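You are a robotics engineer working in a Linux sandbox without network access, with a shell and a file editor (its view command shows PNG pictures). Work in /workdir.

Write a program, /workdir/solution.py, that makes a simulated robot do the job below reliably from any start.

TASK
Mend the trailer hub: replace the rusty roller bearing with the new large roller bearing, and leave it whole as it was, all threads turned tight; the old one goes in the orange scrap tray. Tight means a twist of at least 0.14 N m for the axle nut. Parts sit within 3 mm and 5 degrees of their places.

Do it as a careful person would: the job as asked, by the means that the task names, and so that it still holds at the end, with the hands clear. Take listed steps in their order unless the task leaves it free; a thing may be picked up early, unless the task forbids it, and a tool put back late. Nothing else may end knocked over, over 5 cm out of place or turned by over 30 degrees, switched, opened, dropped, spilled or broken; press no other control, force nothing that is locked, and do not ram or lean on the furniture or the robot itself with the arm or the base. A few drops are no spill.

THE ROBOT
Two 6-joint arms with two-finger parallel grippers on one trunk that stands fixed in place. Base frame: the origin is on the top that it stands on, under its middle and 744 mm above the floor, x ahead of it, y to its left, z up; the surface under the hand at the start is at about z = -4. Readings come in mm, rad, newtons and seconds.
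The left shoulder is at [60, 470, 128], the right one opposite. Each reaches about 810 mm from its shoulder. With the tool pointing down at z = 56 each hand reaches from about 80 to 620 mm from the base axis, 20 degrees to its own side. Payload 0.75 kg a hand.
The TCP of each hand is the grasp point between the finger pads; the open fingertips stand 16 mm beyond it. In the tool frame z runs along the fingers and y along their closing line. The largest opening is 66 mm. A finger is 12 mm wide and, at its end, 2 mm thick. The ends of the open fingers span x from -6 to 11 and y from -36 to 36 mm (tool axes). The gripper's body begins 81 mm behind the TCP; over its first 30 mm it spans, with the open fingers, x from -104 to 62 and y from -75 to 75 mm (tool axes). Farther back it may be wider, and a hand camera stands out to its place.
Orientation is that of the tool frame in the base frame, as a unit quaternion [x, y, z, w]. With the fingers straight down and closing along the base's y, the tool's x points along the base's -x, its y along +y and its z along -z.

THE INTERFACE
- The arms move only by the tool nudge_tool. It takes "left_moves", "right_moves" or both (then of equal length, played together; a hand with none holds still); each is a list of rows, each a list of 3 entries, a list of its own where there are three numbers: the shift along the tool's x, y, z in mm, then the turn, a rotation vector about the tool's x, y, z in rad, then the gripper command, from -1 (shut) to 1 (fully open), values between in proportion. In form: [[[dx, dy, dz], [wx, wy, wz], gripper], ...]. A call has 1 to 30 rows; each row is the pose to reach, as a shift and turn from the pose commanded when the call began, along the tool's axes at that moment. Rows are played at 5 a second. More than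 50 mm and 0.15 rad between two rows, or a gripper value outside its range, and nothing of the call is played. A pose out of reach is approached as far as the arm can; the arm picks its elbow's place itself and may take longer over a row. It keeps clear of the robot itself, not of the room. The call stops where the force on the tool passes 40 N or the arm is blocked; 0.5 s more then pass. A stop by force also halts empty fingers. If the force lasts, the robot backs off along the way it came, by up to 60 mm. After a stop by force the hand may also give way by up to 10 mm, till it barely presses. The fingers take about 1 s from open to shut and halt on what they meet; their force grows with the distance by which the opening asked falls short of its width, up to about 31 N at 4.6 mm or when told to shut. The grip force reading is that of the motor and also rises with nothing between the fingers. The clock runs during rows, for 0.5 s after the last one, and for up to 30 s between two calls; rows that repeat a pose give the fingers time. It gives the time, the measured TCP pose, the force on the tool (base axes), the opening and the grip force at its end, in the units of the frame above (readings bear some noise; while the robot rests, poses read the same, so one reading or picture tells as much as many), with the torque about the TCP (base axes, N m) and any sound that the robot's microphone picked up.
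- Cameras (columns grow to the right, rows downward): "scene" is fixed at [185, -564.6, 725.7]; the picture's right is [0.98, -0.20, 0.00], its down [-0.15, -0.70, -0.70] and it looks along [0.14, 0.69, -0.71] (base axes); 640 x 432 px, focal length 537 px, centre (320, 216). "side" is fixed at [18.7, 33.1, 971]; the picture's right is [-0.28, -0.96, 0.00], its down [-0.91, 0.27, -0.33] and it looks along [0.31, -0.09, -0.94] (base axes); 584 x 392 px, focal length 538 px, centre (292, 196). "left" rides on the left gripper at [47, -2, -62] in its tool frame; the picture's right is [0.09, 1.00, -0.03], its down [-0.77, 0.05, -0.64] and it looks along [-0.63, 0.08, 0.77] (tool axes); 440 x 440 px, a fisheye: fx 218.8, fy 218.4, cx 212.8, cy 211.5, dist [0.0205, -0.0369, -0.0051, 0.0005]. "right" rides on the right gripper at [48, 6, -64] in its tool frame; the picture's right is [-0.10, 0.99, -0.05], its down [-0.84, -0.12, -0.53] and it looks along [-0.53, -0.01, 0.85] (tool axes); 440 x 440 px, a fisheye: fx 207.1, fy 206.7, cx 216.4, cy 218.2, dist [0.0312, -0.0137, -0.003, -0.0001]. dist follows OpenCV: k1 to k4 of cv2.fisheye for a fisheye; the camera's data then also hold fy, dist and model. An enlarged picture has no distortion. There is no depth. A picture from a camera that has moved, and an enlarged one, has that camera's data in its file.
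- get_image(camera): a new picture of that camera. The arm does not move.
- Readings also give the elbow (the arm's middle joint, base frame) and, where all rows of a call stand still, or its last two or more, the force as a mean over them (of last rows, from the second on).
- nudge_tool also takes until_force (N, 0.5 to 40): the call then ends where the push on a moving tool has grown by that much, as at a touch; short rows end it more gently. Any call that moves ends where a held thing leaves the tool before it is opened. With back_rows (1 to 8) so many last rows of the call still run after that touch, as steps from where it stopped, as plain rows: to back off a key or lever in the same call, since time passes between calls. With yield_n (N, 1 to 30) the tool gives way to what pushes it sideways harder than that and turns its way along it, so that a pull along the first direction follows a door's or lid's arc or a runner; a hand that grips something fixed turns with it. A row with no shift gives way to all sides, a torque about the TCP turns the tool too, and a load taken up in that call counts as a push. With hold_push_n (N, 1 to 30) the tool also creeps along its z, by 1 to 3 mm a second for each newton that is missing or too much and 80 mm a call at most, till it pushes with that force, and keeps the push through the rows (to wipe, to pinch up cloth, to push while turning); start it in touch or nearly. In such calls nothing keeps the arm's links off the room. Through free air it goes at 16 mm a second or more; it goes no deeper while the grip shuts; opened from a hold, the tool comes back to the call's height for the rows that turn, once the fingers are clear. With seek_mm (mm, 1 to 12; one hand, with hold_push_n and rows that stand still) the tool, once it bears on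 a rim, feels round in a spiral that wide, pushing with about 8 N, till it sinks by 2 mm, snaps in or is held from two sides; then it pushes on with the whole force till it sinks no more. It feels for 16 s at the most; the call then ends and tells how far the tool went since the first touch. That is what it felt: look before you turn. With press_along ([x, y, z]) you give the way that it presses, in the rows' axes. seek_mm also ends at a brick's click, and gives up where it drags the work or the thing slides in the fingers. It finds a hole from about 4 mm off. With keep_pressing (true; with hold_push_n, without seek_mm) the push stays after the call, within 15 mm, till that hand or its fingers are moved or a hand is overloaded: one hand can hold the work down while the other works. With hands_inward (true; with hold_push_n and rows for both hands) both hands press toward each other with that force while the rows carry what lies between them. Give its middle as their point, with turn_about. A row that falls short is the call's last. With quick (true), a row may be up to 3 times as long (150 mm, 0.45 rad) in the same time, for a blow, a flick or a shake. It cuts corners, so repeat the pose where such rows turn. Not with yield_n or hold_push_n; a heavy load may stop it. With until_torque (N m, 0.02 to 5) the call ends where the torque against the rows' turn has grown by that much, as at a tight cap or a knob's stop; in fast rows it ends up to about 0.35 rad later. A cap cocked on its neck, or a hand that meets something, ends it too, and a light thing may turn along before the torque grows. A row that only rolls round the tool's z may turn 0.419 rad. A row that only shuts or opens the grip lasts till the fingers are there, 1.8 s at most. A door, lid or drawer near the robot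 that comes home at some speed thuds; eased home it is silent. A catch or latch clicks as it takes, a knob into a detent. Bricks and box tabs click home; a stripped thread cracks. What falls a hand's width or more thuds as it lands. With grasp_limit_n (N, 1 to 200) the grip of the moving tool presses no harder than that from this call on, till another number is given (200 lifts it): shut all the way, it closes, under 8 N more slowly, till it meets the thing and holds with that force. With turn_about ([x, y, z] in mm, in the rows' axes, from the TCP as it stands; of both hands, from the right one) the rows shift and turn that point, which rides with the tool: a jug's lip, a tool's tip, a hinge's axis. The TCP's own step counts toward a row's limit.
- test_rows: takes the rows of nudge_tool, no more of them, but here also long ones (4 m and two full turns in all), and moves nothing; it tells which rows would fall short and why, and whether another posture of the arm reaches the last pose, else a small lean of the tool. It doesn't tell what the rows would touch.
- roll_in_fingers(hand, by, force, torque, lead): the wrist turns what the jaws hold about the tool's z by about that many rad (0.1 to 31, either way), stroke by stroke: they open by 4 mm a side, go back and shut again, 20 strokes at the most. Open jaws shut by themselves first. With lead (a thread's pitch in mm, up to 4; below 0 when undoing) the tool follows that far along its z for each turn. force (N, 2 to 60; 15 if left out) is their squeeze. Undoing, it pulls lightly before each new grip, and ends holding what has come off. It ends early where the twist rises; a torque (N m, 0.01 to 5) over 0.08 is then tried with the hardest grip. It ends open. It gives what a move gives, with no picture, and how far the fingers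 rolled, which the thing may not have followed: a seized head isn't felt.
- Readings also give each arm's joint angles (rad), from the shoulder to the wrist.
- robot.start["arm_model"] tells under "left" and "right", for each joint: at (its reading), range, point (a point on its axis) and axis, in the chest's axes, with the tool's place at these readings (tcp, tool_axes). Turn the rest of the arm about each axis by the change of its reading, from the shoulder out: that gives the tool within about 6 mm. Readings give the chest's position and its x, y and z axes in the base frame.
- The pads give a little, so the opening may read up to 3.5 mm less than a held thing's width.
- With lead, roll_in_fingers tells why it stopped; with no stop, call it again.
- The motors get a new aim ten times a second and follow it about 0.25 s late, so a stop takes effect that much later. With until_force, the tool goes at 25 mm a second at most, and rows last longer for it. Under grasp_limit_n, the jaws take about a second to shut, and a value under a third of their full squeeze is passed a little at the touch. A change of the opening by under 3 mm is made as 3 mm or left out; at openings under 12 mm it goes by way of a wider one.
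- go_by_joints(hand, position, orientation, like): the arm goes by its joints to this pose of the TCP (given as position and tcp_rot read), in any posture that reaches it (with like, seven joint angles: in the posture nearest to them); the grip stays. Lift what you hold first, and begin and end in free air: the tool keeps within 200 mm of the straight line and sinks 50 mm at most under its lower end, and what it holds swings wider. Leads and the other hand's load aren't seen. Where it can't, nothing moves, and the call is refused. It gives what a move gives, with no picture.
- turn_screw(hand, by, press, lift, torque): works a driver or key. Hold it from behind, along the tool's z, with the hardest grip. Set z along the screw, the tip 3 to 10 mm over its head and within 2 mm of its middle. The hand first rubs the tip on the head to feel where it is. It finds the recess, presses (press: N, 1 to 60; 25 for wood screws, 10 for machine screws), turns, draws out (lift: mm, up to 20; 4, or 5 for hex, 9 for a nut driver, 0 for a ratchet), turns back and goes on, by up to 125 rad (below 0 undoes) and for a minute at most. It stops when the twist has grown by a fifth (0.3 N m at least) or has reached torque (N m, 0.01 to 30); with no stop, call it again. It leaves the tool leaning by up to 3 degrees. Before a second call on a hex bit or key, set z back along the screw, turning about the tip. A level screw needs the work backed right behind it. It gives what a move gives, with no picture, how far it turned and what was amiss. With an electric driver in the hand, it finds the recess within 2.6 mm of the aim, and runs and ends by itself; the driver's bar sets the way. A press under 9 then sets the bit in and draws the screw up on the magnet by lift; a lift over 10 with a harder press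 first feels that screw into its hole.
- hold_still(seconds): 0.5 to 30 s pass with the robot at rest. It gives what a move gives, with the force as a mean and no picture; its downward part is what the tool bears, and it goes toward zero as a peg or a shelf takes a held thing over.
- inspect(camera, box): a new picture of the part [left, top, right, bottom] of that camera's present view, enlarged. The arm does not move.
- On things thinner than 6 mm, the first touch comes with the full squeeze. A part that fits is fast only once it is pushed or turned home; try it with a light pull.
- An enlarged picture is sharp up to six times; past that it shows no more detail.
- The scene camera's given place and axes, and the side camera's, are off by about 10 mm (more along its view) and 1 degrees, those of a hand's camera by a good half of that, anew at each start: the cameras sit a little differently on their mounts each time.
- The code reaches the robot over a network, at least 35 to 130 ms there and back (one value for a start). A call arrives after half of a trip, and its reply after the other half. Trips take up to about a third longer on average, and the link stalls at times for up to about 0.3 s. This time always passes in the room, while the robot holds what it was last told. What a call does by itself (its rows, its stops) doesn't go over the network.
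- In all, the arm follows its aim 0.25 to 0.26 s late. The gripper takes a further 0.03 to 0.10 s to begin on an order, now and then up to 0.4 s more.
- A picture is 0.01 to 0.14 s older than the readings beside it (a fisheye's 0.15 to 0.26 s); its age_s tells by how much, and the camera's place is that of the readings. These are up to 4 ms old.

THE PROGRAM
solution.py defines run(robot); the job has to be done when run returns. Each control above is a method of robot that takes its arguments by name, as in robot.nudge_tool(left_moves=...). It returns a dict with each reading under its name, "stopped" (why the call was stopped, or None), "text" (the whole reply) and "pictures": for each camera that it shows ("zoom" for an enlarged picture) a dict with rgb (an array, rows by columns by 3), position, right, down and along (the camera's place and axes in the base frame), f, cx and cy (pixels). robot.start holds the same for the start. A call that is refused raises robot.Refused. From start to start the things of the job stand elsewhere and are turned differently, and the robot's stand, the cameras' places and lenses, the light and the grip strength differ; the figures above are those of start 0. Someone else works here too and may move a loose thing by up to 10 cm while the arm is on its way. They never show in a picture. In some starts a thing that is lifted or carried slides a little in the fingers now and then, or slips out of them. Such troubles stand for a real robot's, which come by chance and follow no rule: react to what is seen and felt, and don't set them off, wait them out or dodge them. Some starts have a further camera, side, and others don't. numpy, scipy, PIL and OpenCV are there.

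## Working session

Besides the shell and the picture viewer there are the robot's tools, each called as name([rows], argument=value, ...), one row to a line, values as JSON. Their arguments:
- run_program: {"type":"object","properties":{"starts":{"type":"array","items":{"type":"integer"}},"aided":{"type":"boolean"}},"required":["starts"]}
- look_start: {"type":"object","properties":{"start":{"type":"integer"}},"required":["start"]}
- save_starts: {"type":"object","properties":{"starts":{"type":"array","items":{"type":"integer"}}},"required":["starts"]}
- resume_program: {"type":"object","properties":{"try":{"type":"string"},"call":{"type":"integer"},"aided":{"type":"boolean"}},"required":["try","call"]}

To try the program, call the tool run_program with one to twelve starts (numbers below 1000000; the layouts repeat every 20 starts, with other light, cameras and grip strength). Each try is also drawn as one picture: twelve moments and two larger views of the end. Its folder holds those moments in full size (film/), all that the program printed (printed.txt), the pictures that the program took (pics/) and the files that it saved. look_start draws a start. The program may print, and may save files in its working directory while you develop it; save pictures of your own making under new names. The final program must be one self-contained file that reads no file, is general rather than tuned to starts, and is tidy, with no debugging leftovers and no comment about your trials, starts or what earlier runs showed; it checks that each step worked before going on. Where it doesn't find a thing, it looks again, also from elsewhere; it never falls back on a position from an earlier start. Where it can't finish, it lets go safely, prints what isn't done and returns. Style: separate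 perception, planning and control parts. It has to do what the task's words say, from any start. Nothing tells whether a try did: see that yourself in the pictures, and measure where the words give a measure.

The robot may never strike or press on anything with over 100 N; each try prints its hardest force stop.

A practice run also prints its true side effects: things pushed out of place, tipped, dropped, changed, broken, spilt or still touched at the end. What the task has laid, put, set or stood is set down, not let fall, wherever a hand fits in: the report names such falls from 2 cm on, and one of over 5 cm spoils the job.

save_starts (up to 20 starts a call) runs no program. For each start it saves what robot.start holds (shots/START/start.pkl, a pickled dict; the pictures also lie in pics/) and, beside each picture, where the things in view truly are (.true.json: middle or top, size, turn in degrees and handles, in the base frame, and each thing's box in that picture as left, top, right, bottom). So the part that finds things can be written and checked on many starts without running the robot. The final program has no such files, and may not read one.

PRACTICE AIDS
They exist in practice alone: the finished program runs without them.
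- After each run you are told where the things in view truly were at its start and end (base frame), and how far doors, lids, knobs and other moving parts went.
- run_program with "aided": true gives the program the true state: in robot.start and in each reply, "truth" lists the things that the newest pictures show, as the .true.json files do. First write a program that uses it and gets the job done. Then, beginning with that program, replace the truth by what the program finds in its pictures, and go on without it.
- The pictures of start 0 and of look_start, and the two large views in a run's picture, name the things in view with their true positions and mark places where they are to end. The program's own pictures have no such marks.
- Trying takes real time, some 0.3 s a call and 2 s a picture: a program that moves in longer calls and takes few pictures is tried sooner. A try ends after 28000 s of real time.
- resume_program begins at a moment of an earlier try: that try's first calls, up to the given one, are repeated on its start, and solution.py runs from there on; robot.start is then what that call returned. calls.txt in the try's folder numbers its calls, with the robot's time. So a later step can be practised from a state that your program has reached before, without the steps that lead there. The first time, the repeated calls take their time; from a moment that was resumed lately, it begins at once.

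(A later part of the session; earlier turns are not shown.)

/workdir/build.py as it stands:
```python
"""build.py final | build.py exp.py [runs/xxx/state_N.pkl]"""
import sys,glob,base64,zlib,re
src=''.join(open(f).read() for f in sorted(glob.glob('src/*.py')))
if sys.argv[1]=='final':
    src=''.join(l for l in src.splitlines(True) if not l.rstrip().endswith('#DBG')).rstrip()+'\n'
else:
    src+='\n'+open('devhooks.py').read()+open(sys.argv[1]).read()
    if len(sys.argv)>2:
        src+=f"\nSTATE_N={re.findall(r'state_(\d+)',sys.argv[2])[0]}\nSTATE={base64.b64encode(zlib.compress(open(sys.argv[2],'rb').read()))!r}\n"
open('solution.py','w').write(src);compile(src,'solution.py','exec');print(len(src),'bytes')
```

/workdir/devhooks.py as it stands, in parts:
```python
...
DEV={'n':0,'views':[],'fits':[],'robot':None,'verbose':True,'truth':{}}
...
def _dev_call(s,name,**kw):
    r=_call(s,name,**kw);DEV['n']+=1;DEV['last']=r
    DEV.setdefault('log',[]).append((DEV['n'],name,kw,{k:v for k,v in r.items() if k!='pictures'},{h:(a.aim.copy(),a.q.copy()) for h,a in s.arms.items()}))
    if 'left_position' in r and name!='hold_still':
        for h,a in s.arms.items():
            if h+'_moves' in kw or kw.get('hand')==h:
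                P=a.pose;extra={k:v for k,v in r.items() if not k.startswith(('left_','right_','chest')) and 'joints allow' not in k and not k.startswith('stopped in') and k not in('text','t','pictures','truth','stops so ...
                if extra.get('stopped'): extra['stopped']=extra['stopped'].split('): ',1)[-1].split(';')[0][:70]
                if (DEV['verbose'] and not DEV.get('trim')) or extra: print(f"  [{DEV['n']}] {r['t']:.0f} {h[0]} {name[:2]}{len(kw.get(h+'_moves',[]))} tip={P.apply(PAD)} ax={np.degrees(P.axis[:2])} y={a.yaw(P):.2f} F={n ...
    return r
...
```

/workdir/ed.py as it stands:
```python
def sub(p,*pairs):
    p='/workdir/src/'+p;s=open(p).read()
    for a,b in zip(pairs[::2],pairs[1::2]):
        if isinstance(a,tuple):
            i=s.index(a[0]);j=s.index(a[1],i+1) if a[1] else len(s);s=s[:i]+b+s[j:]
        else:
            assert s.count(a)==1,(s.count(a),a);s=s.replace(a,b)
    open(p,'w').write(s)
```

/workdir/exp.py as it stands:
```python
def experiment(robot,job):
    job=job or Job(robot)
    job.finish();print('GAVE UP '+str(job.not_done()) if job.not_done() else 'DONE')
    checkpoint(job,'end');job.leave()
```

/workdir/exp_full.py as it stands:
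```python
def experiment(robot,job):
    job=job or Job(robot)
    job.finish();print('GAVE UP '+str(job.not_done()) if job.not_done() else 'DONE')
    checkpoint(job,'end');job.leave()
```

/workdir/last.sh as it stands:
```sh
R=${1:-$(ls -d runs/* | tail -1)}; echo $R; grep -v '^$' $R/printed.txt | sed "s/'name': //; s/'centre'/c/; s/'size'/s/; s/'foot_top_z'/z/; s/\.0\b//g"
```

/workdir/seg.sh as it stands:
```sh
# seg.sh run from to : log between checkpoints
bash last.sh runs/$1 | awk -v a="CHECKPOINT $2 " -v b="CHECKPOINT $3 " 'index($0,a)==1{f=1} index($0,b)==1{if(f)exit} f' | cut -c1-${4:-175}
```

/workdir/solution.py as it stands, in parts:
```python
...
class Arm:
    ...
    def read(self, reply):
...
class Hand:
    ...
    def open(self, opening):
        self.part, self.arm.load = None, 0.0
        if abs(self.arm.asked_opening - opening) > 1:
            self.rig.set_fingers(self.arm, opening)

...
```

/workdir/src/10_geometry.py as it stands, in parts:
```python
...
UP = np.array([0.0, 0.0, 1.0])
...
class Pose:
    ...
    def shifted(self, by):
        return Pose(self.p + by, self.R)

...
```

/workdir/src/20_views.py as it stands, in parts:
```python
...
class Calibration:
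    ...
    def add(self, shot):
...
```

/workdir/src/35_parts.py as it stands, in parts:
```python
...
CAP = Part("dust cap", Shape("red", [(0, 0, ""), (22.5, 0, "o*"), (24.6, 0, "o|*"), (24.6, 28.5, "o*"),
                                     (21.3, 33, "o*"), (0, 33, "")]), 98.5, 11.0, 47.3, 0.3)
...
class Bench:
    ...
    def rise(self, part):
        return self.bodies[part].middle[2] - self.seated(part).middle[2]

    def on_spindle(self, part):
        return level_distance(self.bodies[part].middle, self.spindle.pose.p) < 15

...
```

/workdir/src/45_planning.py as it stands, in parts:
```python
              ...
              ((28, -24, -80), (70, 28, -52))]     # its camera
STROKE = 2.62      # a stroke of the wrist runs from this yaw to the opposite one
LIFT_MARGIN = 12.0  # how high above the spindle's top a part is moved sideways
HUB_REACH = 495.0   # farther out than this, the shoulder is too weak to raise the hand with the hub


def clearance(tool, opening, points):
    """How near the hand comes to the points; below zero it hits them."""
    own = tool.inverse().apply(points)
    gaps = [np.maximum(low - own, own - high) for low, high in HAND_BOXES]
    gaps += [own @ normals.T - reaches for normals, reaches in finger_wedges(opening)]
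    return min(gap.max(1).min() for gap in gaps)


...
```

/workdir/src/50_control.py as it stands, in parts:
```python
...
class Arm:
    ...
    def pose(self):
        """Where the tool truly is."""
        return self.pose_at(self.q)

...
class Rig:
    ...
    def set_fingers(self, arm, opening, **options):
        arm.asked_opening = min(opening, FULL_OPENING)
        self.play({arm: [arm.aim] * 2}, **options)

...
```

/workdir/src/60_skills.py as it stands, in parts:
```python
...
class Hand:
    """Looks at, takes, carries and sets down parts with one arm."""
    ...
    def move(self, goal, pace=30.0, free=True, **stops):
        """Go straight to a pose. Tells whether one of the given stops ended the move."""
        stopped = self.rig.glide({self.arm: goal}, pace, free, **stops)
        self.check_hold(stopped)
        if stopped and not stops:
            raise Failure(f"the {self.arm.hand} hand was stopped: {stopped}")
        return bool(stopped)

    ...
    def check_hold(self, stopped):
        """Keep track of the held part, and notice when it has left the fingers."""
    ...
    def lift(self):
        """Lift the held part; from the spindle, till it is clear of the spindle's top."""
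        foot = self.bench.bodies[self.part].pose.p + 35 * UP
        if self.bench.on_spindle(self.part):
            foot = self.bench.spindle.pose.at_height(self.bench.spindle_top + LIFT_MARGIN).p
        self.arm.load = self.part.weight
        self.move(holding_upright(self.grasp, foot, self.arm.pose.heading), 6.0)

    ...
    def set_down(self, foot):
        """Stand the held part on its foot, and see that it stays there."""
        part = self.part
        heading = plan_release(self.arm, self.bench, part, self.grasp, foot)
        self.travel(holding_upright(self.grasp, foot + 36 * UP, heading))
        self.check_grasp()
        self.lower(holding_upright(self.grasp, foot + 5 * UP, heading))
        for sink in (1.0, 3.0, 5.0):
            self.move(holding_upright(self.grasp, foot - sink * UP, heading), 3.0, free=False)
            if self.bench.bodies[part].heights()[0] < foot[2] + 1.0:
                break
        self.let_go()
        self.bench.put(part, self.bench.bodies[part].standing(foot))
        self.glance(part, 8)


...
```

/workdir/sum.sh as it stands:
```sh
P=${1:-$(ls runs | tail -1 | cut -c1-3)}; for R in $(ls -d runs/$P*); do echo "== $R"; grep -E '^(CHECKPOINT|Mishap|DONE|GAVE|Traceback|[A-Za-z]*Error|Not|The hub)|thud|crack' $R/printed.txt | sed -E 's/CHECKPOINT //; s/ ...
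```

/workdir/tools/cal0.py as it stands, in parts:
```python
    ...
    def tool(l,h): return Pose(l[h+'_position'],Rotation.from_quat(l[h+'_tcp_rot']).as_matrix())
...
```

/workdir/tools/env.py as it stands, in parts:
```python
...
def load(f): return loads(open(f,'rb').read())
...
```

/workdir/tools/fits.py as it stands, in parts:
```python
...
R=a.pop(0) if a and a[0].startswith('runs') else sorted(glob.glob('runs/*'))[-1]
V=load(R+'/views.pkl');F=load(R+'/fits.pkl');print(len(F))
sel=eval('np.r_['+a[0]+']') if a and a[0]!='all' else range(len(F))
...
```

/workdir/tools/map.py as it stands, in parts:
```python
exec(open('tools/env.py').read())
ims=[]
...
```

run_program(starts=[29,21,23,24,28,22], aided=true)

```text
start 29: the program ran to its end; ended at 1136 s after 644 calls; force stops 0; side effects: none; picture: runs/055_start29/film.png
truly, at the start (base frame, mm): large roller bearing middle [278.0, -151.0, 5.0], turned 171.0 degrees; trailer hub middle [333.0, 20.0, 66.0], turned -90.0 degrees; dust cap middle [333.0, 20.0, 112.0], turned -90.0 degrees; scrap top [297.0, 215.0, 1.0], turned -112.0 degrees; orange scrap tray middle [297.0, 215.0, 12.0], turned -112.0 degrees; trailer hub leaflet middle [535.0, -73.0, 128.0], turned -87.0 degrees; blue blade fuse middle [313.0, -364.0, 21.0], turned -70.0 degrees; orange blade fuse middle [273.0, -379.0, 21.0], turned -70.0 degrees; green blade fuse middle [233.0, -394.0, 21.0], turned -70.0 degrees; orange blade fuse middle [192.0, -409.0, 21.0], turned -70.0 degrees; yellow blade fuse middle [334.0, -420.0, 21.0], turned -70.0 degrees; fuse stand middle [263.0, -415.0, 6.0], turned -70.0 degrees; red blade fuse middle [294.0, -435.0, 21.0], turned -70.0 degrees; yellow blade fuse middle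 [254.0, -451.0, 21.0], turned -70.0 degrees
truly, at the end (base frame, mm): large roller bearing middle [333.0, 20.0, 43.0], turned -140.0 degrees; trailer hub middle [332.0, 20.0, 66.0], turned -89.0 degrees; dust cap middle [333.0, 20.0, 112.0], turned -90.0 degrees; rusty roller bearing middle [297.0, 216.0, 9.0], turned -68.0 degrees; scrap top [297.0, 215.0, 1.0], turned -112.0 degrees; orange blade fuse middle [273.0, -379.0, 21.0], turned -70.0 degrees; green blade fuse middle [233.0, -394.0, 21.0], turned -70.0 degrees; blue blade fuse middle [313.0, -364.0, 21.0], turned -70.0 degrees; orange blade fuse middle [192.0, -409.0, 21.0], turned -70.0 degrees; red blade fuse middle [294.0, -435.0, 21.0], turned -70.0 degrees; yellow blade fuse middle [254.0, -451.0, 21.0], turned -70.0 degrees; yellow blade fuse middle [334.0, -420.0, 21.0], turned -70.0 degrees; green blade fuse middle [213.0, -466.0, 21.0], turned -70.0 degrees; fuse stand middle [263.0, -415.0, 6.0], turned -70.0 degrees; orange scrap tray middle [297.0, 215.0, 12.0], turned -112.0 degrees; trailer hub leaflet middle [535.0, -73.0, 128.0], turned -87.0 degrees

start 21: the program ran to its end; ended at 1101 s after 622 calls; force stops 0; side effects: none; picture: runs/055_start21/film.png
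truly, at the start (base frame, mm): large roller bearing middle [334.0, -152.0, 4.0], turned 0.0 degrees; trailer hub middle [372.0, 106.0, 66.0], turned -97.0 degrees; dust cap middle [372.0, 106.0, 111.0], turned -97.0 degrees; scrap top [409.0, 323.0, 0.0], turned -84.0 degrees; orange blade fuse middle [199.0, -275.0, 21.0], turned -110.0 degrees; green blade fuse middle [241.0, -290.0, 21.0], turned -110.0 degrees; orange scrap tray middle [409.0, 323.0, 10.0], turned -84.0 degrees; orange blade fuse middle [283.0, -305.0, 21.0], turned -110.0 degrees; trailer hub leaflet middle [591.0, 67.0, 125.0], turned -96.0 degrees; blue blade fuse middle [325.0, -320.0, 21.0], turned -110.0 degrees; fuse stand middle [251.0, -327.0, 6.0], turned -110.0 degrees; green blade fuse middle [178.0, -334.0, 21.0], turned -110.0 degrees; yellow blade fuse middle [220.0, -349.0, 21.0], turned -110.0 degrees; red blade fuse middle [262.0, -364.0, 21.0], turned -110.0 degrees; yellow blade fuse middle [304.0, -379.0, 21.0], turned -110.0 degrees
truly, at the end (base frame, mm): large roller bearing middle [372.0, 106.0, 42.0], turned 54.0 degrees; trailer hub middle [372.0, 106.0, 66.0], turned -97.0 degrees; dust cap middle [372.0, 106.0, 111.0], turned -49.0 degrees; rusty roller bearing middle [409.0, 323.0, 8.0], turned -70.0 degrees; scrap top [409.0, 323.0, 0.0], turned -84.0 degrees; red blade fuse middle [262.0, -364.0, 21.0], turned -110.0 degrees; yellow blade fuse middle [220.0, -349.0, 21.0], turned -110.0 degrees; yellow blade fuse middle [304.0, -379.0, 21.0], turned -110.0 degrees; orange blade fuse middle [283.0, -305.0, 21.0], turned -110.0 degrees; green blade fuse middle [241.0, -290.0, 21.0], turned -110.0 degrees; green blade fuse middle [178.0, -334.0, 21.0],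 turned -110.0 degrees; blue blade fuse middle [325.0, -320.0, 21.0], turned -110.0 degrees; fuse stand middle [251.0, -327.0, 6.0], turned -110.0 degrees; orange blade fuse middle [199.0, -275.0, 21.0], turned -110.0 degrees; orange scrap tray middle [409.0, 323.0, 10.0], turned -84.0 degrees; fuse block leaflet middle [499.0, -601.0, 125.0], turned -106.0 degrees

start 23: the program ran to its end; ended at 1123 s after 628 calls; force stops 0; side effects: none; picture: runs/055_start23/film.png
truly, at the start (base frame, mm): large roller bearing middle [226.0, -174.0, 7.0], turned -15.0 degrees; trailer hub middle [332.0, -76.0, 71.0], turned -94.0 degrees; dust cap middle [332.0, -76.0, 118.0], turned -94.0 degrees; scrap top [312.0, 167.0, 3.0], turned -109.0 degrees; orange scrap tray middle [312.0, 167.0, 13.0], turned -109.0 degrees; trailer hub leaflet middle [511.0, -171.0, 124.0], turned -88.0 degrees; orange blade fuse middle [295.0, -464.0, 24.0], turned -90.0 degrees; green blade fuse middle [250.0, -464.0, 24.0], turned -90.0 degrees; blue blade fuse middle [339.0, -465.0, 24.0], turned -90.0 degrees; orange blade fuse middle [206.0, -464.0, 24.0], turned -90.0 degrees; fuse stand middle [272.0, -496.0, 9.0], turned -90.0 degrees; red blade fuse middle [294.0, -527.0, 24.0], turned -90.0 degrees; yellow blade fuse middle [250.0, -527.0, 24.0], turned -90.0 degrees; yellow blade fuse middle [339.0, -527.0, 24.0], turned -90.0 degrees; green blade fuse middle [205.0, -527.0, 24.0], turned -90.0 degrees
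truly, at the end (base frame, mm): large roller bearing middle [332.0, -76.0, 47.0], turned -20.0 degrees; trailer hub middle [331.0, -76.0, 71.0], turned -94.0 degrees; dust cap middle [332.0, -76.0, 118.0], turned -109.0 degrees; rusty roller bearing middle [312.0, 167.0, 11.0], turned -124.0 degrees; scrap top [312.0, 167.0, 3.0], turned -109.0 degrees; green blade fuse middle [250.0, -464.0, 24.0], turned -90.0 degrees; orange blade fuse middle [206.0, -464.0, 24.0], turned -90.0 degrees; orange blade fuse middle [295.0, -464.0, 24.0], turned -90.0 degrees; blue blade fuse middle [339.0, -465.0, 24.0], turned -90.0 degrees; yellow blade fuse middle [250.0, -527.0, 24.0], turned -90.0 degrees; fuse stand middle [272.0, -496.0, 9.0], turned -90.0 degrees; green blade fuse middle [205.0, -527.0, 24.0], turned -90.0 degrees; red blade fuse middle [294.0, -527.0, 24.0], turned -90.0 degrees; yellow blade fuse middle [339.0, -527.0, 24.0], turned -90.0 degrees; orange scrap tray middle [312.0, 167.0, 13.0], turned -109.0 degrees; trailer hub leaflet middle [511.0, -171.0, 124.0], turned -88.0 degrees

start 24: the program ran to its end; ended at 1088 s after 697 calls; force stops 0; side effects: none; picture: runs/055_start24/film.png
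truly, at the start (base frame, mm): large roller bearing middle [408.0, -186.0, 8.0], turned 11.0 degrees; trailer hub middle [332.0, 28.0, 68.0], turned -91.0 degrees; dust cap middle [332.0, 28.0, 113.0], turned -91.0 degrees; scrap top [380.0, 231.0, 4.0], turned -91.0 degrees; orange blade fuse middle [252.0, -303.0, 26.0], turned -107.0 degrees; trailer hub leaflet middle [550.0, -51.0, 130.0], turned -89.0 degrees; green blade fuse middle [296.0, -317.0, 26.0], turned -107.0 degrees; orange scrap tray middle [380.0, 231.0, 15.0], turned -91.0 degrees; orange blade fuse middle [340.0, -330.0, 26.0], turned -107.0 degrees; blue blade fuse middle [385.0, -344.0, 26.0], turned -107.0 degrees; green blade fuse middle [233.0, -366.0, 26.0], turned -107.0 degrees; fuse stand middle [309.0, -355.0, 10.0], turned -107.0 degrees; yellow blade fuse middle [277.0, -379.0, 26.0], turned -107.0 degrees; red blade fuse middle [321.0, -393.0, 26.0], turned -107.0 degrees; yellow blade fuse middle [366.0, -406.0, 26.0], turned -107.0 degrees
truly, at the end (base frame, mm): trailer hub middle [331.0, 28.0, 68.0], turned -90.0 degrees; dust cap middle [332.0, 28.0, 113.0], turned -48.0 degrees; rusty roller bearing middle [380.0, 231.0, 12.0], turned -69.0 degrees; scrap top [380.0, 231.0, 4.0], turned -91.0 degrees; green blade fuse middle [233.0, -366.0, 26.0], turned -107.0 degrees; yellow blade fuse middle [277.0, -379.0, 26.0], turned -107.0 degrees; orange blade fuse middle [252.0, -303.0, 26.0], turned -107.0 degrees; green blade fuse middle [296.0, -317.0, 26.0], turned -107.0 degrees; red blade fuse middle [321.0, -393.0, 26.0], turned -107.0 degrees; orange blade fuse middle [340.0, -330.0, 26.0], turned -107.0 degrees; fuse stand middle [309.0, -355.0, 10.0], turned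 -107.0 degrees; yellow blade fuse middle [366.0, -406.0, 26.0], turned -107.0 degrees; blue blade fuse middle [385.0, -344.0, 26.0], turned -107.0 degrees; orange scrap tray middle [380.0, 231.0, 15.0], turned -91.0 degrees; fuse block leaflet middle [550.0, -592.0, 130.0], turned -81.0 degrees

start 28: the program ran to its end; ended at 1099 s after 595 calls; force stops 0; side effects: none; picture: runs/055_start28/film.png
truly, at the start (base frame, mm): large roller bearing middle [224.0, -212.0, 7.0], turned 179.0 degrees; trailer hub middle [293.0, -76.0, 68.0], turned -89.0 degrees; dust cap middle [293.0, -76.0, 113.0], turned -89.0 degrees; scrap top [295.0, 209.0, 3.0], turned -79.0 degrees; trailer hub leaflet middle [520.0, 11.0, 128.0], turned -88.0 degrees; orange scrap tray middle [295.0, 209.0, 13.0], turned -79.0 degrees; orange blade fuse middle [360.0, -512.0, 23.0], turned -86.0 degrees; green blade fuse middle [318.0, -515.0, 23.0], turned -86.0 degrees; blue blade fuse middle [403.0, -509.0, 23.0], turned -86.0 degrees; orange blade fuse middle [275.0, -518.0, 23.0], turned -86.0 degrees
truly, at the end (base frame, mm): large roller bearing middle [292.0, -76.0, 45.0], turned -179.0 degrees; trailer hub middle [292.0, -75.0, 68.0], turned -89.0 degrees; dust cap middle [293.0, -76.0, 113.0], turned -93.0 degrees; rusty roller bearing middle [295.0, 209.0, 11.0], turned 21.0 degrees; scrap top [295.0, 209.0, 3.0], turned -79.0 degrees; orange blade fuse middle [275.0, -518.0, 23.0], turned -86.0 degrees; green blade fuse middle [318.0, -515.0, 23.0], turned -86.0 degrees; orange blade fuse middle [360.0, -512.0, 23.0], turned -86.0 degrees; orange scrap tray middle [295.0, 209.0, 13.0], turned -79.0 degrees; blue blade fuse middle [403.0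, -509.0, 23.0], turned -86.0 degrees; green blade fuse middle [279.0, -579.0, 23.0], turned -86.0 degrees; fuse stand middle [341.0, -544.0, 8.0], turned -86.0 degrees; yellow blade fuse middle [322.0, -576.0, 23.0], turned -86.0 degrees; red blade fuse middle [365.0, -572.0, 23.0], turned -86.0 degrees; yellow blade fuse middle [408.0, -569.0, 23.0], turned -86.0 degrees

start 22: the program ran to its end; ended at 1087 s after 620 calls; force stops 0; side effects: none; picture: runs/055_start22/film.png
truly, at the start (base frame, mm): large roller bearing middle [308.0, -179.0, 6.0], turned -121.0 degrees; trailer hub middle [326.0, -60.0, 67.0], turned -85.0 degrees; dust cap middle [326.0, -60.0, 111.0], turned -85.0 degrees; scrap top [371.0, 103.0, 2.0], turned -116.0 degrees; orange scrap tray middle [371.0, 103.0, 13.0], turned -116.0 degrees; trailer hub leaflet middle [575.0, -111.0, 123.0], turned -83.0 degrees; blue blade fuse middle [351.0, -463.0, 25.0], turned -68.0 degrees; orange blade fuse middle [307.0, -480.0, 25.0], turned -68.0 degrees; green blade fuse middle [263.0, -498.0, 25.0], turned -68.0 degrees; orange blade fuse middle [219.0, -515.0, 25.0], turned -68.0 degrees; yellow blade fuse middle [376.0, -525.0, 25.0], turned -68.0 degrees
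truly, at the end (base frame, mm): large roller bearing middle [326.0, -60.0, 44.0], turned -77.0 degrees; trailer hub middle [326.0, -60.0, 67.0], turned -86.0 degrees; dust cap middle [326.0, -60.0, 111.0], turned -79.0 degrees; rusty roller bearing middle [370.0, 103.0, 10.0], turned -25.0 degrees; scrap top [371.0, 103.0, 2.0], turned -116.0 degrees; orange blade fuse middle [307.0, -480.0, 25.0], turned -68.0 degrees; green blade fuse middle [263.0, -498.0, 25.0], turned -68.0 degrees; blue blade fuse middle [351.0, -463.0, 25.0], turned -68.0 degrees; orange blade fuse middle [219.0, -515.0, 25.0], turned -68.0 degrees; fuse stand middle [297.0, -520.0, 9.0], turned -68.0 degrees; red blade fuse middle [331.0, -542.0, 25.0], turned -68.0 degrees; yellow blade fuse middle [287.0, -560.0, 25.0], turned -68.0 degrees; yellow blade fuse middle [376.0, -525.0, 25.0], turned -68.0 degrees; green blade fuse middle [243.0, -577.0, 25.0], turned -68.0 degrees; orange scrap tray middle [371.0, 103.0, 13.0], turned -116.0 degrees; trailer hub leaflet middle [575.0, -111.0, 123.0], turned -83.0 degrees
```

```bash
cd /workdir && bash sum.sh; grep -h "  lag " runs/055*/printed.txt | awk '{k=$3; n[k]++; if(!(k in mx)||$2>mx[k])mx[k]=$2; if(!(k in mn)||$2<mn[k])mn[k]=$2} END{for(k in n)print k,n[k],mn[k],mx[k]}'; for r in runs/055*; do awk '/CHECKPOINT.*put_on dust cap/{f=1} f' $r/printed.txt | grep -B4 -m1 -E "w=6[0-9].*XXX|snap" | cut -c1-130; echo; done | head -40; grep -h UNSURE runs/055*/printed.txt; grep -h "SEE#" runs/055*/printed.txt | sed -E 's/.*SEE#[0-9]+ ([a-z ]+) c=.*sup=([0-9.]+) paint=([-0-9.]+).*/\1,\2,\3/' | awk -F, '{n[$1]++; if(!($1 in a)||$2<a[$1])a[$1]=$2; if(!($1 in b)||$3<b[$1])b[$1]=$3} END{for(k in n)print k,n[k],"min sup",a[k],"min paint",b[k]}'
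```

```text
== runs/055_start21
69 find new;77 - cap;124 - nut;197 - hub;228 - rusty;260 + new;334 + hub;388 + nut;545 + cap;Mishap: the cap is not where it was.;548 find cap;566 + cap;617 check_tray rusty;DONE;621 end;
== runs/055_start22
69 find new;76 - cap;117 - nut;218 - hub;245 - rusty;307 + new;355 + hub;410 + nut;Mishap: the nut is not where it was.;413 find nut;433 + nut;567 + cap;614 check_tray rusty;DONE;619 end;
== runs/055_start23
69 find new;75 - cap;144 - nut;234 - hub;265 - rusty;328 + new;403 + hub;455 + nut;571 + cap;622 check_tray rusty;DONE;627 end;
== runs/055_start24
69 find new;77 - cap;119 - nut;222 - hub;257 - rusty;290 + new;382 + hub;459 + nut;616 + cap;Mishap: the cap is not where it was.;619 find cap;637 + cap;692 check_tray rusty;DONE;696 end;
== runs/055_start28
69 find new;75 - cap;128 - nut;226 - hub;252 - rusty;314 + new;359 + hub;416 + nut;544 + cap;589 check_tray rusty;DONE;594 end;
== runs/055_start29
69 find new;77 - cap;111 - nut;231 - hub;262 - rusty;Mishap: the rusty slipped out of the fingers.;281 find rusty;290 - rusty;321 + new;399 + hub;465 + nut;595 + cap;639 check_tray rusty;DONE;643 end;
new 48 -5.2 2.2
None 93 -3.0 2.3
axle 18 -0.7 1.0
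hub 54 -5.7 2.2
dust 30 -1.9 1.5
rusty 18 -1.3 1.4
     lag 0.2 dust cap
  [598] 1064 l nu5 tip=[375.5 105.8 106.2] ax=[ 0.5 -0.6] y=-0.00 F=[ 1 -4 14] Tz=-0.05 w=48.1 
  [599] 1066 l nu2 tip=[375.4 105.9 106.2] ax=[ 0.4 -0.6] y=-0.00 F=[ 3 -4 13] Tz=-0.02 w=48.1 
  [601] 1069 l nu2 tip=[375.1 106.3 106. ] ax=[ 0.7 -0.8] y=-0.00 F=[ 7 -8 20] Tz=-0.03 w=48.1 
  [603] 1072 l nu2 tip=[375.  106.2 105.4] ax=[ 0.9 -1.2] y=-0.00 F=[  8 -12  21] Tz=0.04 w=48.1 {'heard': 'snap'}


  [604] 1082 r nu4 tip=[338.1 -76.  116.3] ax=[0.1 0.3] y=-0.00 F=[1 1 3] Tz=-0.04 w=48.4 
     lag -0.2 dust cap
  [605] 1083 r nu5 tip=[338.9 -75.8 111.1] ax=[0.3 0.5] y=0.00 F=[ 3  2 14] Tz=-0.01 w=48.4 
  [606] 1084 r nu2 tip=[338.9 -75.9 111. ] ax=[0.3 0.5] y=0.00 F=[ 3  4 14] Tz=0.03 w=48.4 
  [608] 1088 r nu2 tip=[339.  -76.5 110.3] ax=[0.3 0.5] y=0.00 F=[ 7 11 16] Tz=-0.06 w=48.4 {'heard': 'snap'}


     lag -0.1 dust cap
  [569] 1056 r nu5 tip=[294.3 -76.7 108.5] ax=[0.2 0.3] y=0.00 F=[ 1  1 10] Tz=0.0 w=47.6 
  [570] 1058 r nu2 tip=[294.2 -76.8 108.3] ax=[0.4 0.5] y=-0.00 F=[ 3  3 12] Tz=0.02 w=47.6 
  [572] 1061 r nu2 tip=[294.3 -77.  108.3] ax=[0.6 0.8] y=0.00 F=[ 6  7 19] Tz=0.05 w=47.6 
  [574] 1064 r nu2 tip=[294.5 -77.1 107.3] ax=[0.8 1.1] y=0.00 F=[ 8 12 22] Tz=0.06 w=47.6 {'heard': 'snap'}

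  [617] 1095 l nu5 tip=[334.5  21.7 106. ] ax=[ 0.6 -0.9] y=0.00 F=[ 5 -9  3] Tz=0.04 w=48.1 
  [618] 1096 l nu2 tip=[334.4  22.  105.7] ax=[ 0.6 -0.8] y=0.00 F=[  6 -10   9] Tz=0.0 w=48.1 
  [620] 1099 l nu2 tip=[334.2  22.  105.5] ax=[ 0.6 -1. ] y=0.00 F=[ 5 -8 16] Tz=-0.03 w=48.1 
  [622] 1102 l nu2 tip=[334.   22.1 105.4] ax=[ 0.8 -1.2] y=0.00 F=[ 6 -9 18] Tz=0.01 w=48.1 
  [624] 1105 l nu2 tip=[334.   21.9 104. ] ax=[ 0.9 -1.4] y=0.00 F=[ 10 -15  23] Tz=0.0 w=48.1 {'heard': 'snap'}

   SEE#58 dust cap c=[274.1 239.5] z=-4.5 h=55 t=0.2 d=[-13.5  15.2  -0. ] sup=0.14 paint=0.09 UNSURE 0.1s
   SEE#59 dust cap c=[272.2 224.8] z=-6.9 h=55 t=0.8 d=[-15.5   0.5  -2.1] sup=0.06 paint=0.00 UNSURE 0.2s
   SEE#46 axle nut c=[168.5 -46.2] z=-2.0 h=117 t=0.0 d=[16.   3.2  0.1] sup=0.06 paint=0.00 UNSURE 0.3s
   SEE#47 axle nut c=[169.6 -42.4] z=-2.7 h=121 t=0.3 d=[17.1  7.  -0.5] sup=0.05 paint=0.00 UNSURE 0.6s
   SEE#60 dust cap c=[244.7 175.2] z=-0.9 h=-4 t=0.0 d=[ -8.6 -15.8  -0. ] sup=0.04 paint=0.10 UNSURE 0.1s
   SEE#61 dust cap c=[236.5 176.6] z=11.1 h=-4 t=0.8 d=[-16.9 -14.2  12.2] sup=0.03 paint=0.24 UNSURE 0.2s
new bearing 42 min sup 0.85 min paint 0.47
dust cap 80 min sup 0.03 min paint 0.00
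rusty bearing 45 min sup 0.74 min paint 0.67
washer 36 min sup 0.60 min paint 1.00
hub 48 min sup 0.58 min paint 1.00
axle nut 138 min sup 0.05 min paint 0.00
```

```bash
cd /workdir && python3 build.py final && cp solution.py final_055.py; cat > tools/trace.py <<'EOF'
exec(open('tools/env.py').read())
import sys
R='runs/'+sys.argv[1];name=sys.argv[2];last=None;lastn=0
for v in load(R+'/views.pkl'):
    for t in v.truth or []:
        if t['name']==name:
            s=f"{t['centre']} y{t['yaw']} t{t['tilt']}".replace('.0','')
            if s!=last: print(f"(last seen {lastn}) [{v.n}] {s} hand {v.tool.p}")
            last=s;lastn=v.n
EOF
python3 tools/trace.py 055_start21 "dust cap" | tail -6; python3 tools/trace.py 055_start24 "dust cap" | tail -6; python3 tools/trace.py 055_start22 "axle nut" | sed -n 9,15p; bash seg.sh 055_start29 262 321 | grep -v lag | head -32; grep -c snap runs/055_start22/printed.txt; awk '/CHECKPOINT.*put_on dust cap/{f=1} f' runs/055_start22/printed.txt | grep -E "w=4[0-9]" | tail -5 | cut -c1-130
```

```text
90510 bytes
(last seen 100) [110] [378, 100, 136] y-95 t2 hand [381.9  97.9 146.9]
(last seen 110) [115] [286, 226, 48] y-41 t1 hand [290.8 226.5  59.3]
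(last seen 115) [124] [285, 225, 13] y-41 t0 hand [289.8 224.5  57.8]
(last seen 197) [201] [278, 284, 13] y-41 t0 hand [377.  105.7 161.9]
(last seen 573) [591] [373, 107, 152] y-49 t0 hand [377.4 103.9 162.2]
(last seen 591) [611] [372, 106, 111] y-49 t0 hand [383.1 133.8 160.7]
(last seen 98) [103] [334, 25, 126] y-91 t1 hand [340.1  19.3 136.8]
(last seen 103) [108] [248, 194, 50] y-88 t1 hand [255.3 188.5  62.3]
(last seen 108) [119] [248, 194, 16] y-88 t0 hand [254.7 188.   64.5]
(last seen 616) [619] [226, 133, 16] y-88 t0 hand [255.6 188.5  87.1]
(last seen 644) [655] [331, 29, 154] y-48 t1 hand [337.5  23.5 164.9]
(last seen 655) [686] [332, 28, 113] y-48 t0 hand [349.9  50.3 163.5]
(last seen 209) [218] [154, -51, 4] y-171 t0 hand [156.9 -50.7  39.4]
(last seen 410) [413] [159, -128, 4] y-172 t0 hand [155.6 -50.   64.3]
(last seen 440) [457] [324, -59, 139] y-32 t0 hand [319.2 -61.7 152.6]
(last seen 457) [470] [326, -60, 126] y27 t0 hand [298.3 -60.6 165.7]
(last seen 481) [491] [326, -60, 124] y87 t0 hand [321.5 -60.5 139.1]
(last seen 491) [501] [326, -60, 123] y147 t0 hand [321.4 -61.5 137.7]
(last seen 501) [510] [326, -60, 121] y-153 t0 hand [321.2 -62.  136.8]
CHECKPOINT 262 take_off rusty bearing
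  [263] 501 l nu10 tip=[293.5 208.  148.3] ax=[-0.5  0.3] y=-0.00 F=[-3  3 -2] Tz=0.02 w=65.9 
   tray [298.1 217.5   0.3] [ 96.8 113.8] 158.62937927246094
  [266] 506 l nu16 tip=[333.4  24.6  89.8] ax=[-0.2  0.1] y=0.00 F=[-4  7 -2] Tz=-0.03 w=65.9 
   SEE#30 rusty bearing c=[334.5  21.8] z=34.4 h=45 t=0.4 d=[ 0.2 -0.4 -0. ] sup=0.82 paint=0.75  0.1s
  [269] 509 l nu3 tip=[333.8  23.   68.7] ax=[-0.3  0.6] y=-0.00 F=[1 0 2] Tz=-0.01 w=65.9 
  [270] 510 l nu1 tip=[333.6  22.5  61.9] ax=[-0.2  0.4] y=-0.00 F=[ 1 -2  2] Tz=-0.03 w=65.9 
   SEE#31 rusty bearing c=[334.3  21.6] z=34 h=45 t=0.5 d=[ 0.  -0.7 -0.4] sup=0.86 paint=0.81  0.1s
  [273] 512 l nu2 tip=[333.6  22.6  61.5] ax=[-0.2  0.3] y=-0.00 F=[-1  2  0] Tz=0.01 w=58.8 
  [274] 514 l nu3 tip=[333.5  22.7  56.7] ax=[-0.2  0.3] y=-0.00 F=[ 1 -1  2] Tz=-0.02 w=58.8 
  [275] 515 l nu5 tip=[332.9  23.7  38.2] ax=[-0.3  0.6] y=-0.00 F=[-1  2  0] Tz=0 w=58.8 
     trim 2 miss [-0.3  0.2  0.3]
  [278] 519 l nu2 tip=[334.5  21.8  41.6] ax=[-0.4  0.3] y=-0.00 F=[-3  2  2] Tz=0.02 w=42.2 
  [279] 520 l nu19 tip=[334.6  21.1  66.9] ax=[-0.2 -0.1] y=-0.00 F=[-1  2 -1] Tz=-0.06 w=18.5 {'stopped': 'the held thing left the tool'}
  [281] 524 l nu2 tip=[334.3  20.9  66.8] ax=[-0.3 -0.1] y=-0.00 F=[ 3 -4  2] Tz=-0.01 w=59.2 
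Mishap: the rusty bearing slipped out of the fingers.
CHECKPOINT 281 find rusty bearing
  [282] 525 l nu2 tip=[334.9  21.4  66.8] ax=[-0.1  0. ] y=-0.00 F=[ 1 -1  0] Tz=-0.02 w=65.9 
  [283] 527 l nu7 tip=[337.2  53.8  85.9] ax=[ 0.5 -1.1] y=-0.63 F=[ 3 -7  0] Tz=0.01 w=65.9 
  [284] 528 l go0 tip=[337.2  53.4  85.5] ax=[ 0.5 -1.2] y=-0.63 F=[ 3 -6  0] Tz=0 w=65.9 
  [285] 529 l nu1 tip=[336.3  54.1  75.3] ax=[-0.1 -0. ] y=-0.63 F=[-3  6 -1] Tz=-0.01 w=65.9 
   TRUTH rusty [333,20] z[35,51] y-97 t0
  [288] 533 l nu11 tip=[304.6  37.1  72.4] ax=[-0.3  0.6] y=0.62 F=[ 3 -3 -1] Tz=0.01 w=65.9 
   SEE#32 rusty bearing c=[334.3  22. ] z=33.9 h=48 t=0.6 d=[-0.  -0.2 -0.5] sup=0.81 paint=0.80  0.3s
CHECKPOINT 290 take_off rusty bearing
  [291] 538 l nu15 tip=[298.5 216.1 147.3] ax=[-0.3  0.4] y=0.00 F=[ 4 -4  0] Tz=0.05 w=65.9 
   tray [298.1 217.8   0.3] [ 96.6 114.2] 158.19859313964847
  [294] 544 l nu17 tip=[334.1  21.8  88.8] ax=[0.1 0.1] y=0.01 F=[-5  7 -2] Tz=0.02 w=65.9 
   SEE#33 rusty bearing c=[334.4  21.8] z=34.4 h=48 t=0.3 d=[ 0.1 -0.5  0.4] sup=0.83 paint=0.78  0.1s
  [297] 546 l nu3 tip=[333.9  22.5  67.6] ax=[0.1 0.1] y=-0.00 F=[ 0 -2  2] Tz=-0.03 w=65.9 
  [298] 547 l nu1 tip=[334.7  22.1  60.8] ax=[0.1 0.1] y=-0.00 F=[ 1 -1  2] Tz=-0.01 w=65.9 
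   SEE#34 rusty bearing c=[334.4  21.6] z=34 h=48 t=0.2 d=[ 0.1 -0.6 -0.4] sup=0.86 paint=0.84  0.1s
0
  [594] 1044 r nu4 tip=[325.3 -59.  112.7] ax=[0.4 0.2] y=-0.00 F=[1 1 2] Tz=-0.01 w=45.8 
  [595] 1046 r nu5 tip=[325.9 -58.9 105.8] ax=[0.3 0.3] y=0.00 F=[ 2  3 12] Tz=-0.01 w=45.8 
  [596] 1047 r nu2 tip=[325.7 -59.3 105.8] ax=[0.3 0.2] y=0.00 F=[ 0  0 10] Tz=0.0 w=45.8 
  [598] 1050 r nu2 tip=[325.6 -59.6 105.7] ax=[0.3 0.3] y=0.00 F=[ 6  9 18] Tz=0.03 w=45.8 
  [600] 1053 r nu2 tip=[325.7 -59.2 104.9] ax=[0.3 0.4] y=0.00 F=[ 1  1 -3] Tz=0.04 w=45.8 
```

```bash
cd /workdir && cat > /tmp/e.py <<'EOF'
from ed import sub
sub('60_skills.py',"pose.p + 35 * UP","pose.p + CARRY_HEIGHT * UP","foot + 36 * UP","foot + CARRY_HEIGHT * UP")
sub('45_planning.py',('STROKE = 2.62','\n\n\ndef clearance'),'''STROKE = 2.62        # a stroke of the wrist runs from this yaw to the opposite one
LIFT_MARGIN = 12.0   # how high above the spindle's top a part is moved sideways ...
CARRY_HEIGHT = 42.0  # ... and above the table
HUB_REACH = 495.0    # farther out than this, the shoulder is too weak to raise the hand with the hub''')
EOF
PYTHONPATH=. python3 /tmp/e.py; sed -i "s/if 'left_position' in r and name!='hold_still':/if name=='hold_still' and r.get('heard'): print(f\"  [{DEV['n']}] hold heard\",r['heard'])\n    if 'left_position' in r and name!='hold_still':/" devhooks.py
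cat > exp_drop.py <<'EOF'
DROPPED=set()
_lift=Hand.lift
def _dev_lift(s):
    key=(s.part.name,bool(s.bench.on_spindle(s.part)))
    if key not in DROPPED:
        DROPPED.add(key)
        h=np.random.default_rng(DEV['n']).uniform(15,32)
        s.arm.load=s.part.weight
        up=h-(s.bench.rise(CAP) if key==('dust cap',True) else 5 if key==('axle nut',True) else 0)
        s.move(s.arm.pose.shifted(max(up,1)*UP),6.0)
        print('Mishap: INJECT',round(h))
        s.rig.set_fingers(s.arm,s.width+10)
        s.width=100;s.check_hold(True)
    _lift(s)
Hand.lift=_dev_lift
EOF
cat exp_drop.py exp_full.py > exp.py; python3 build.py exp.py
```

```text
96582 bytes
```

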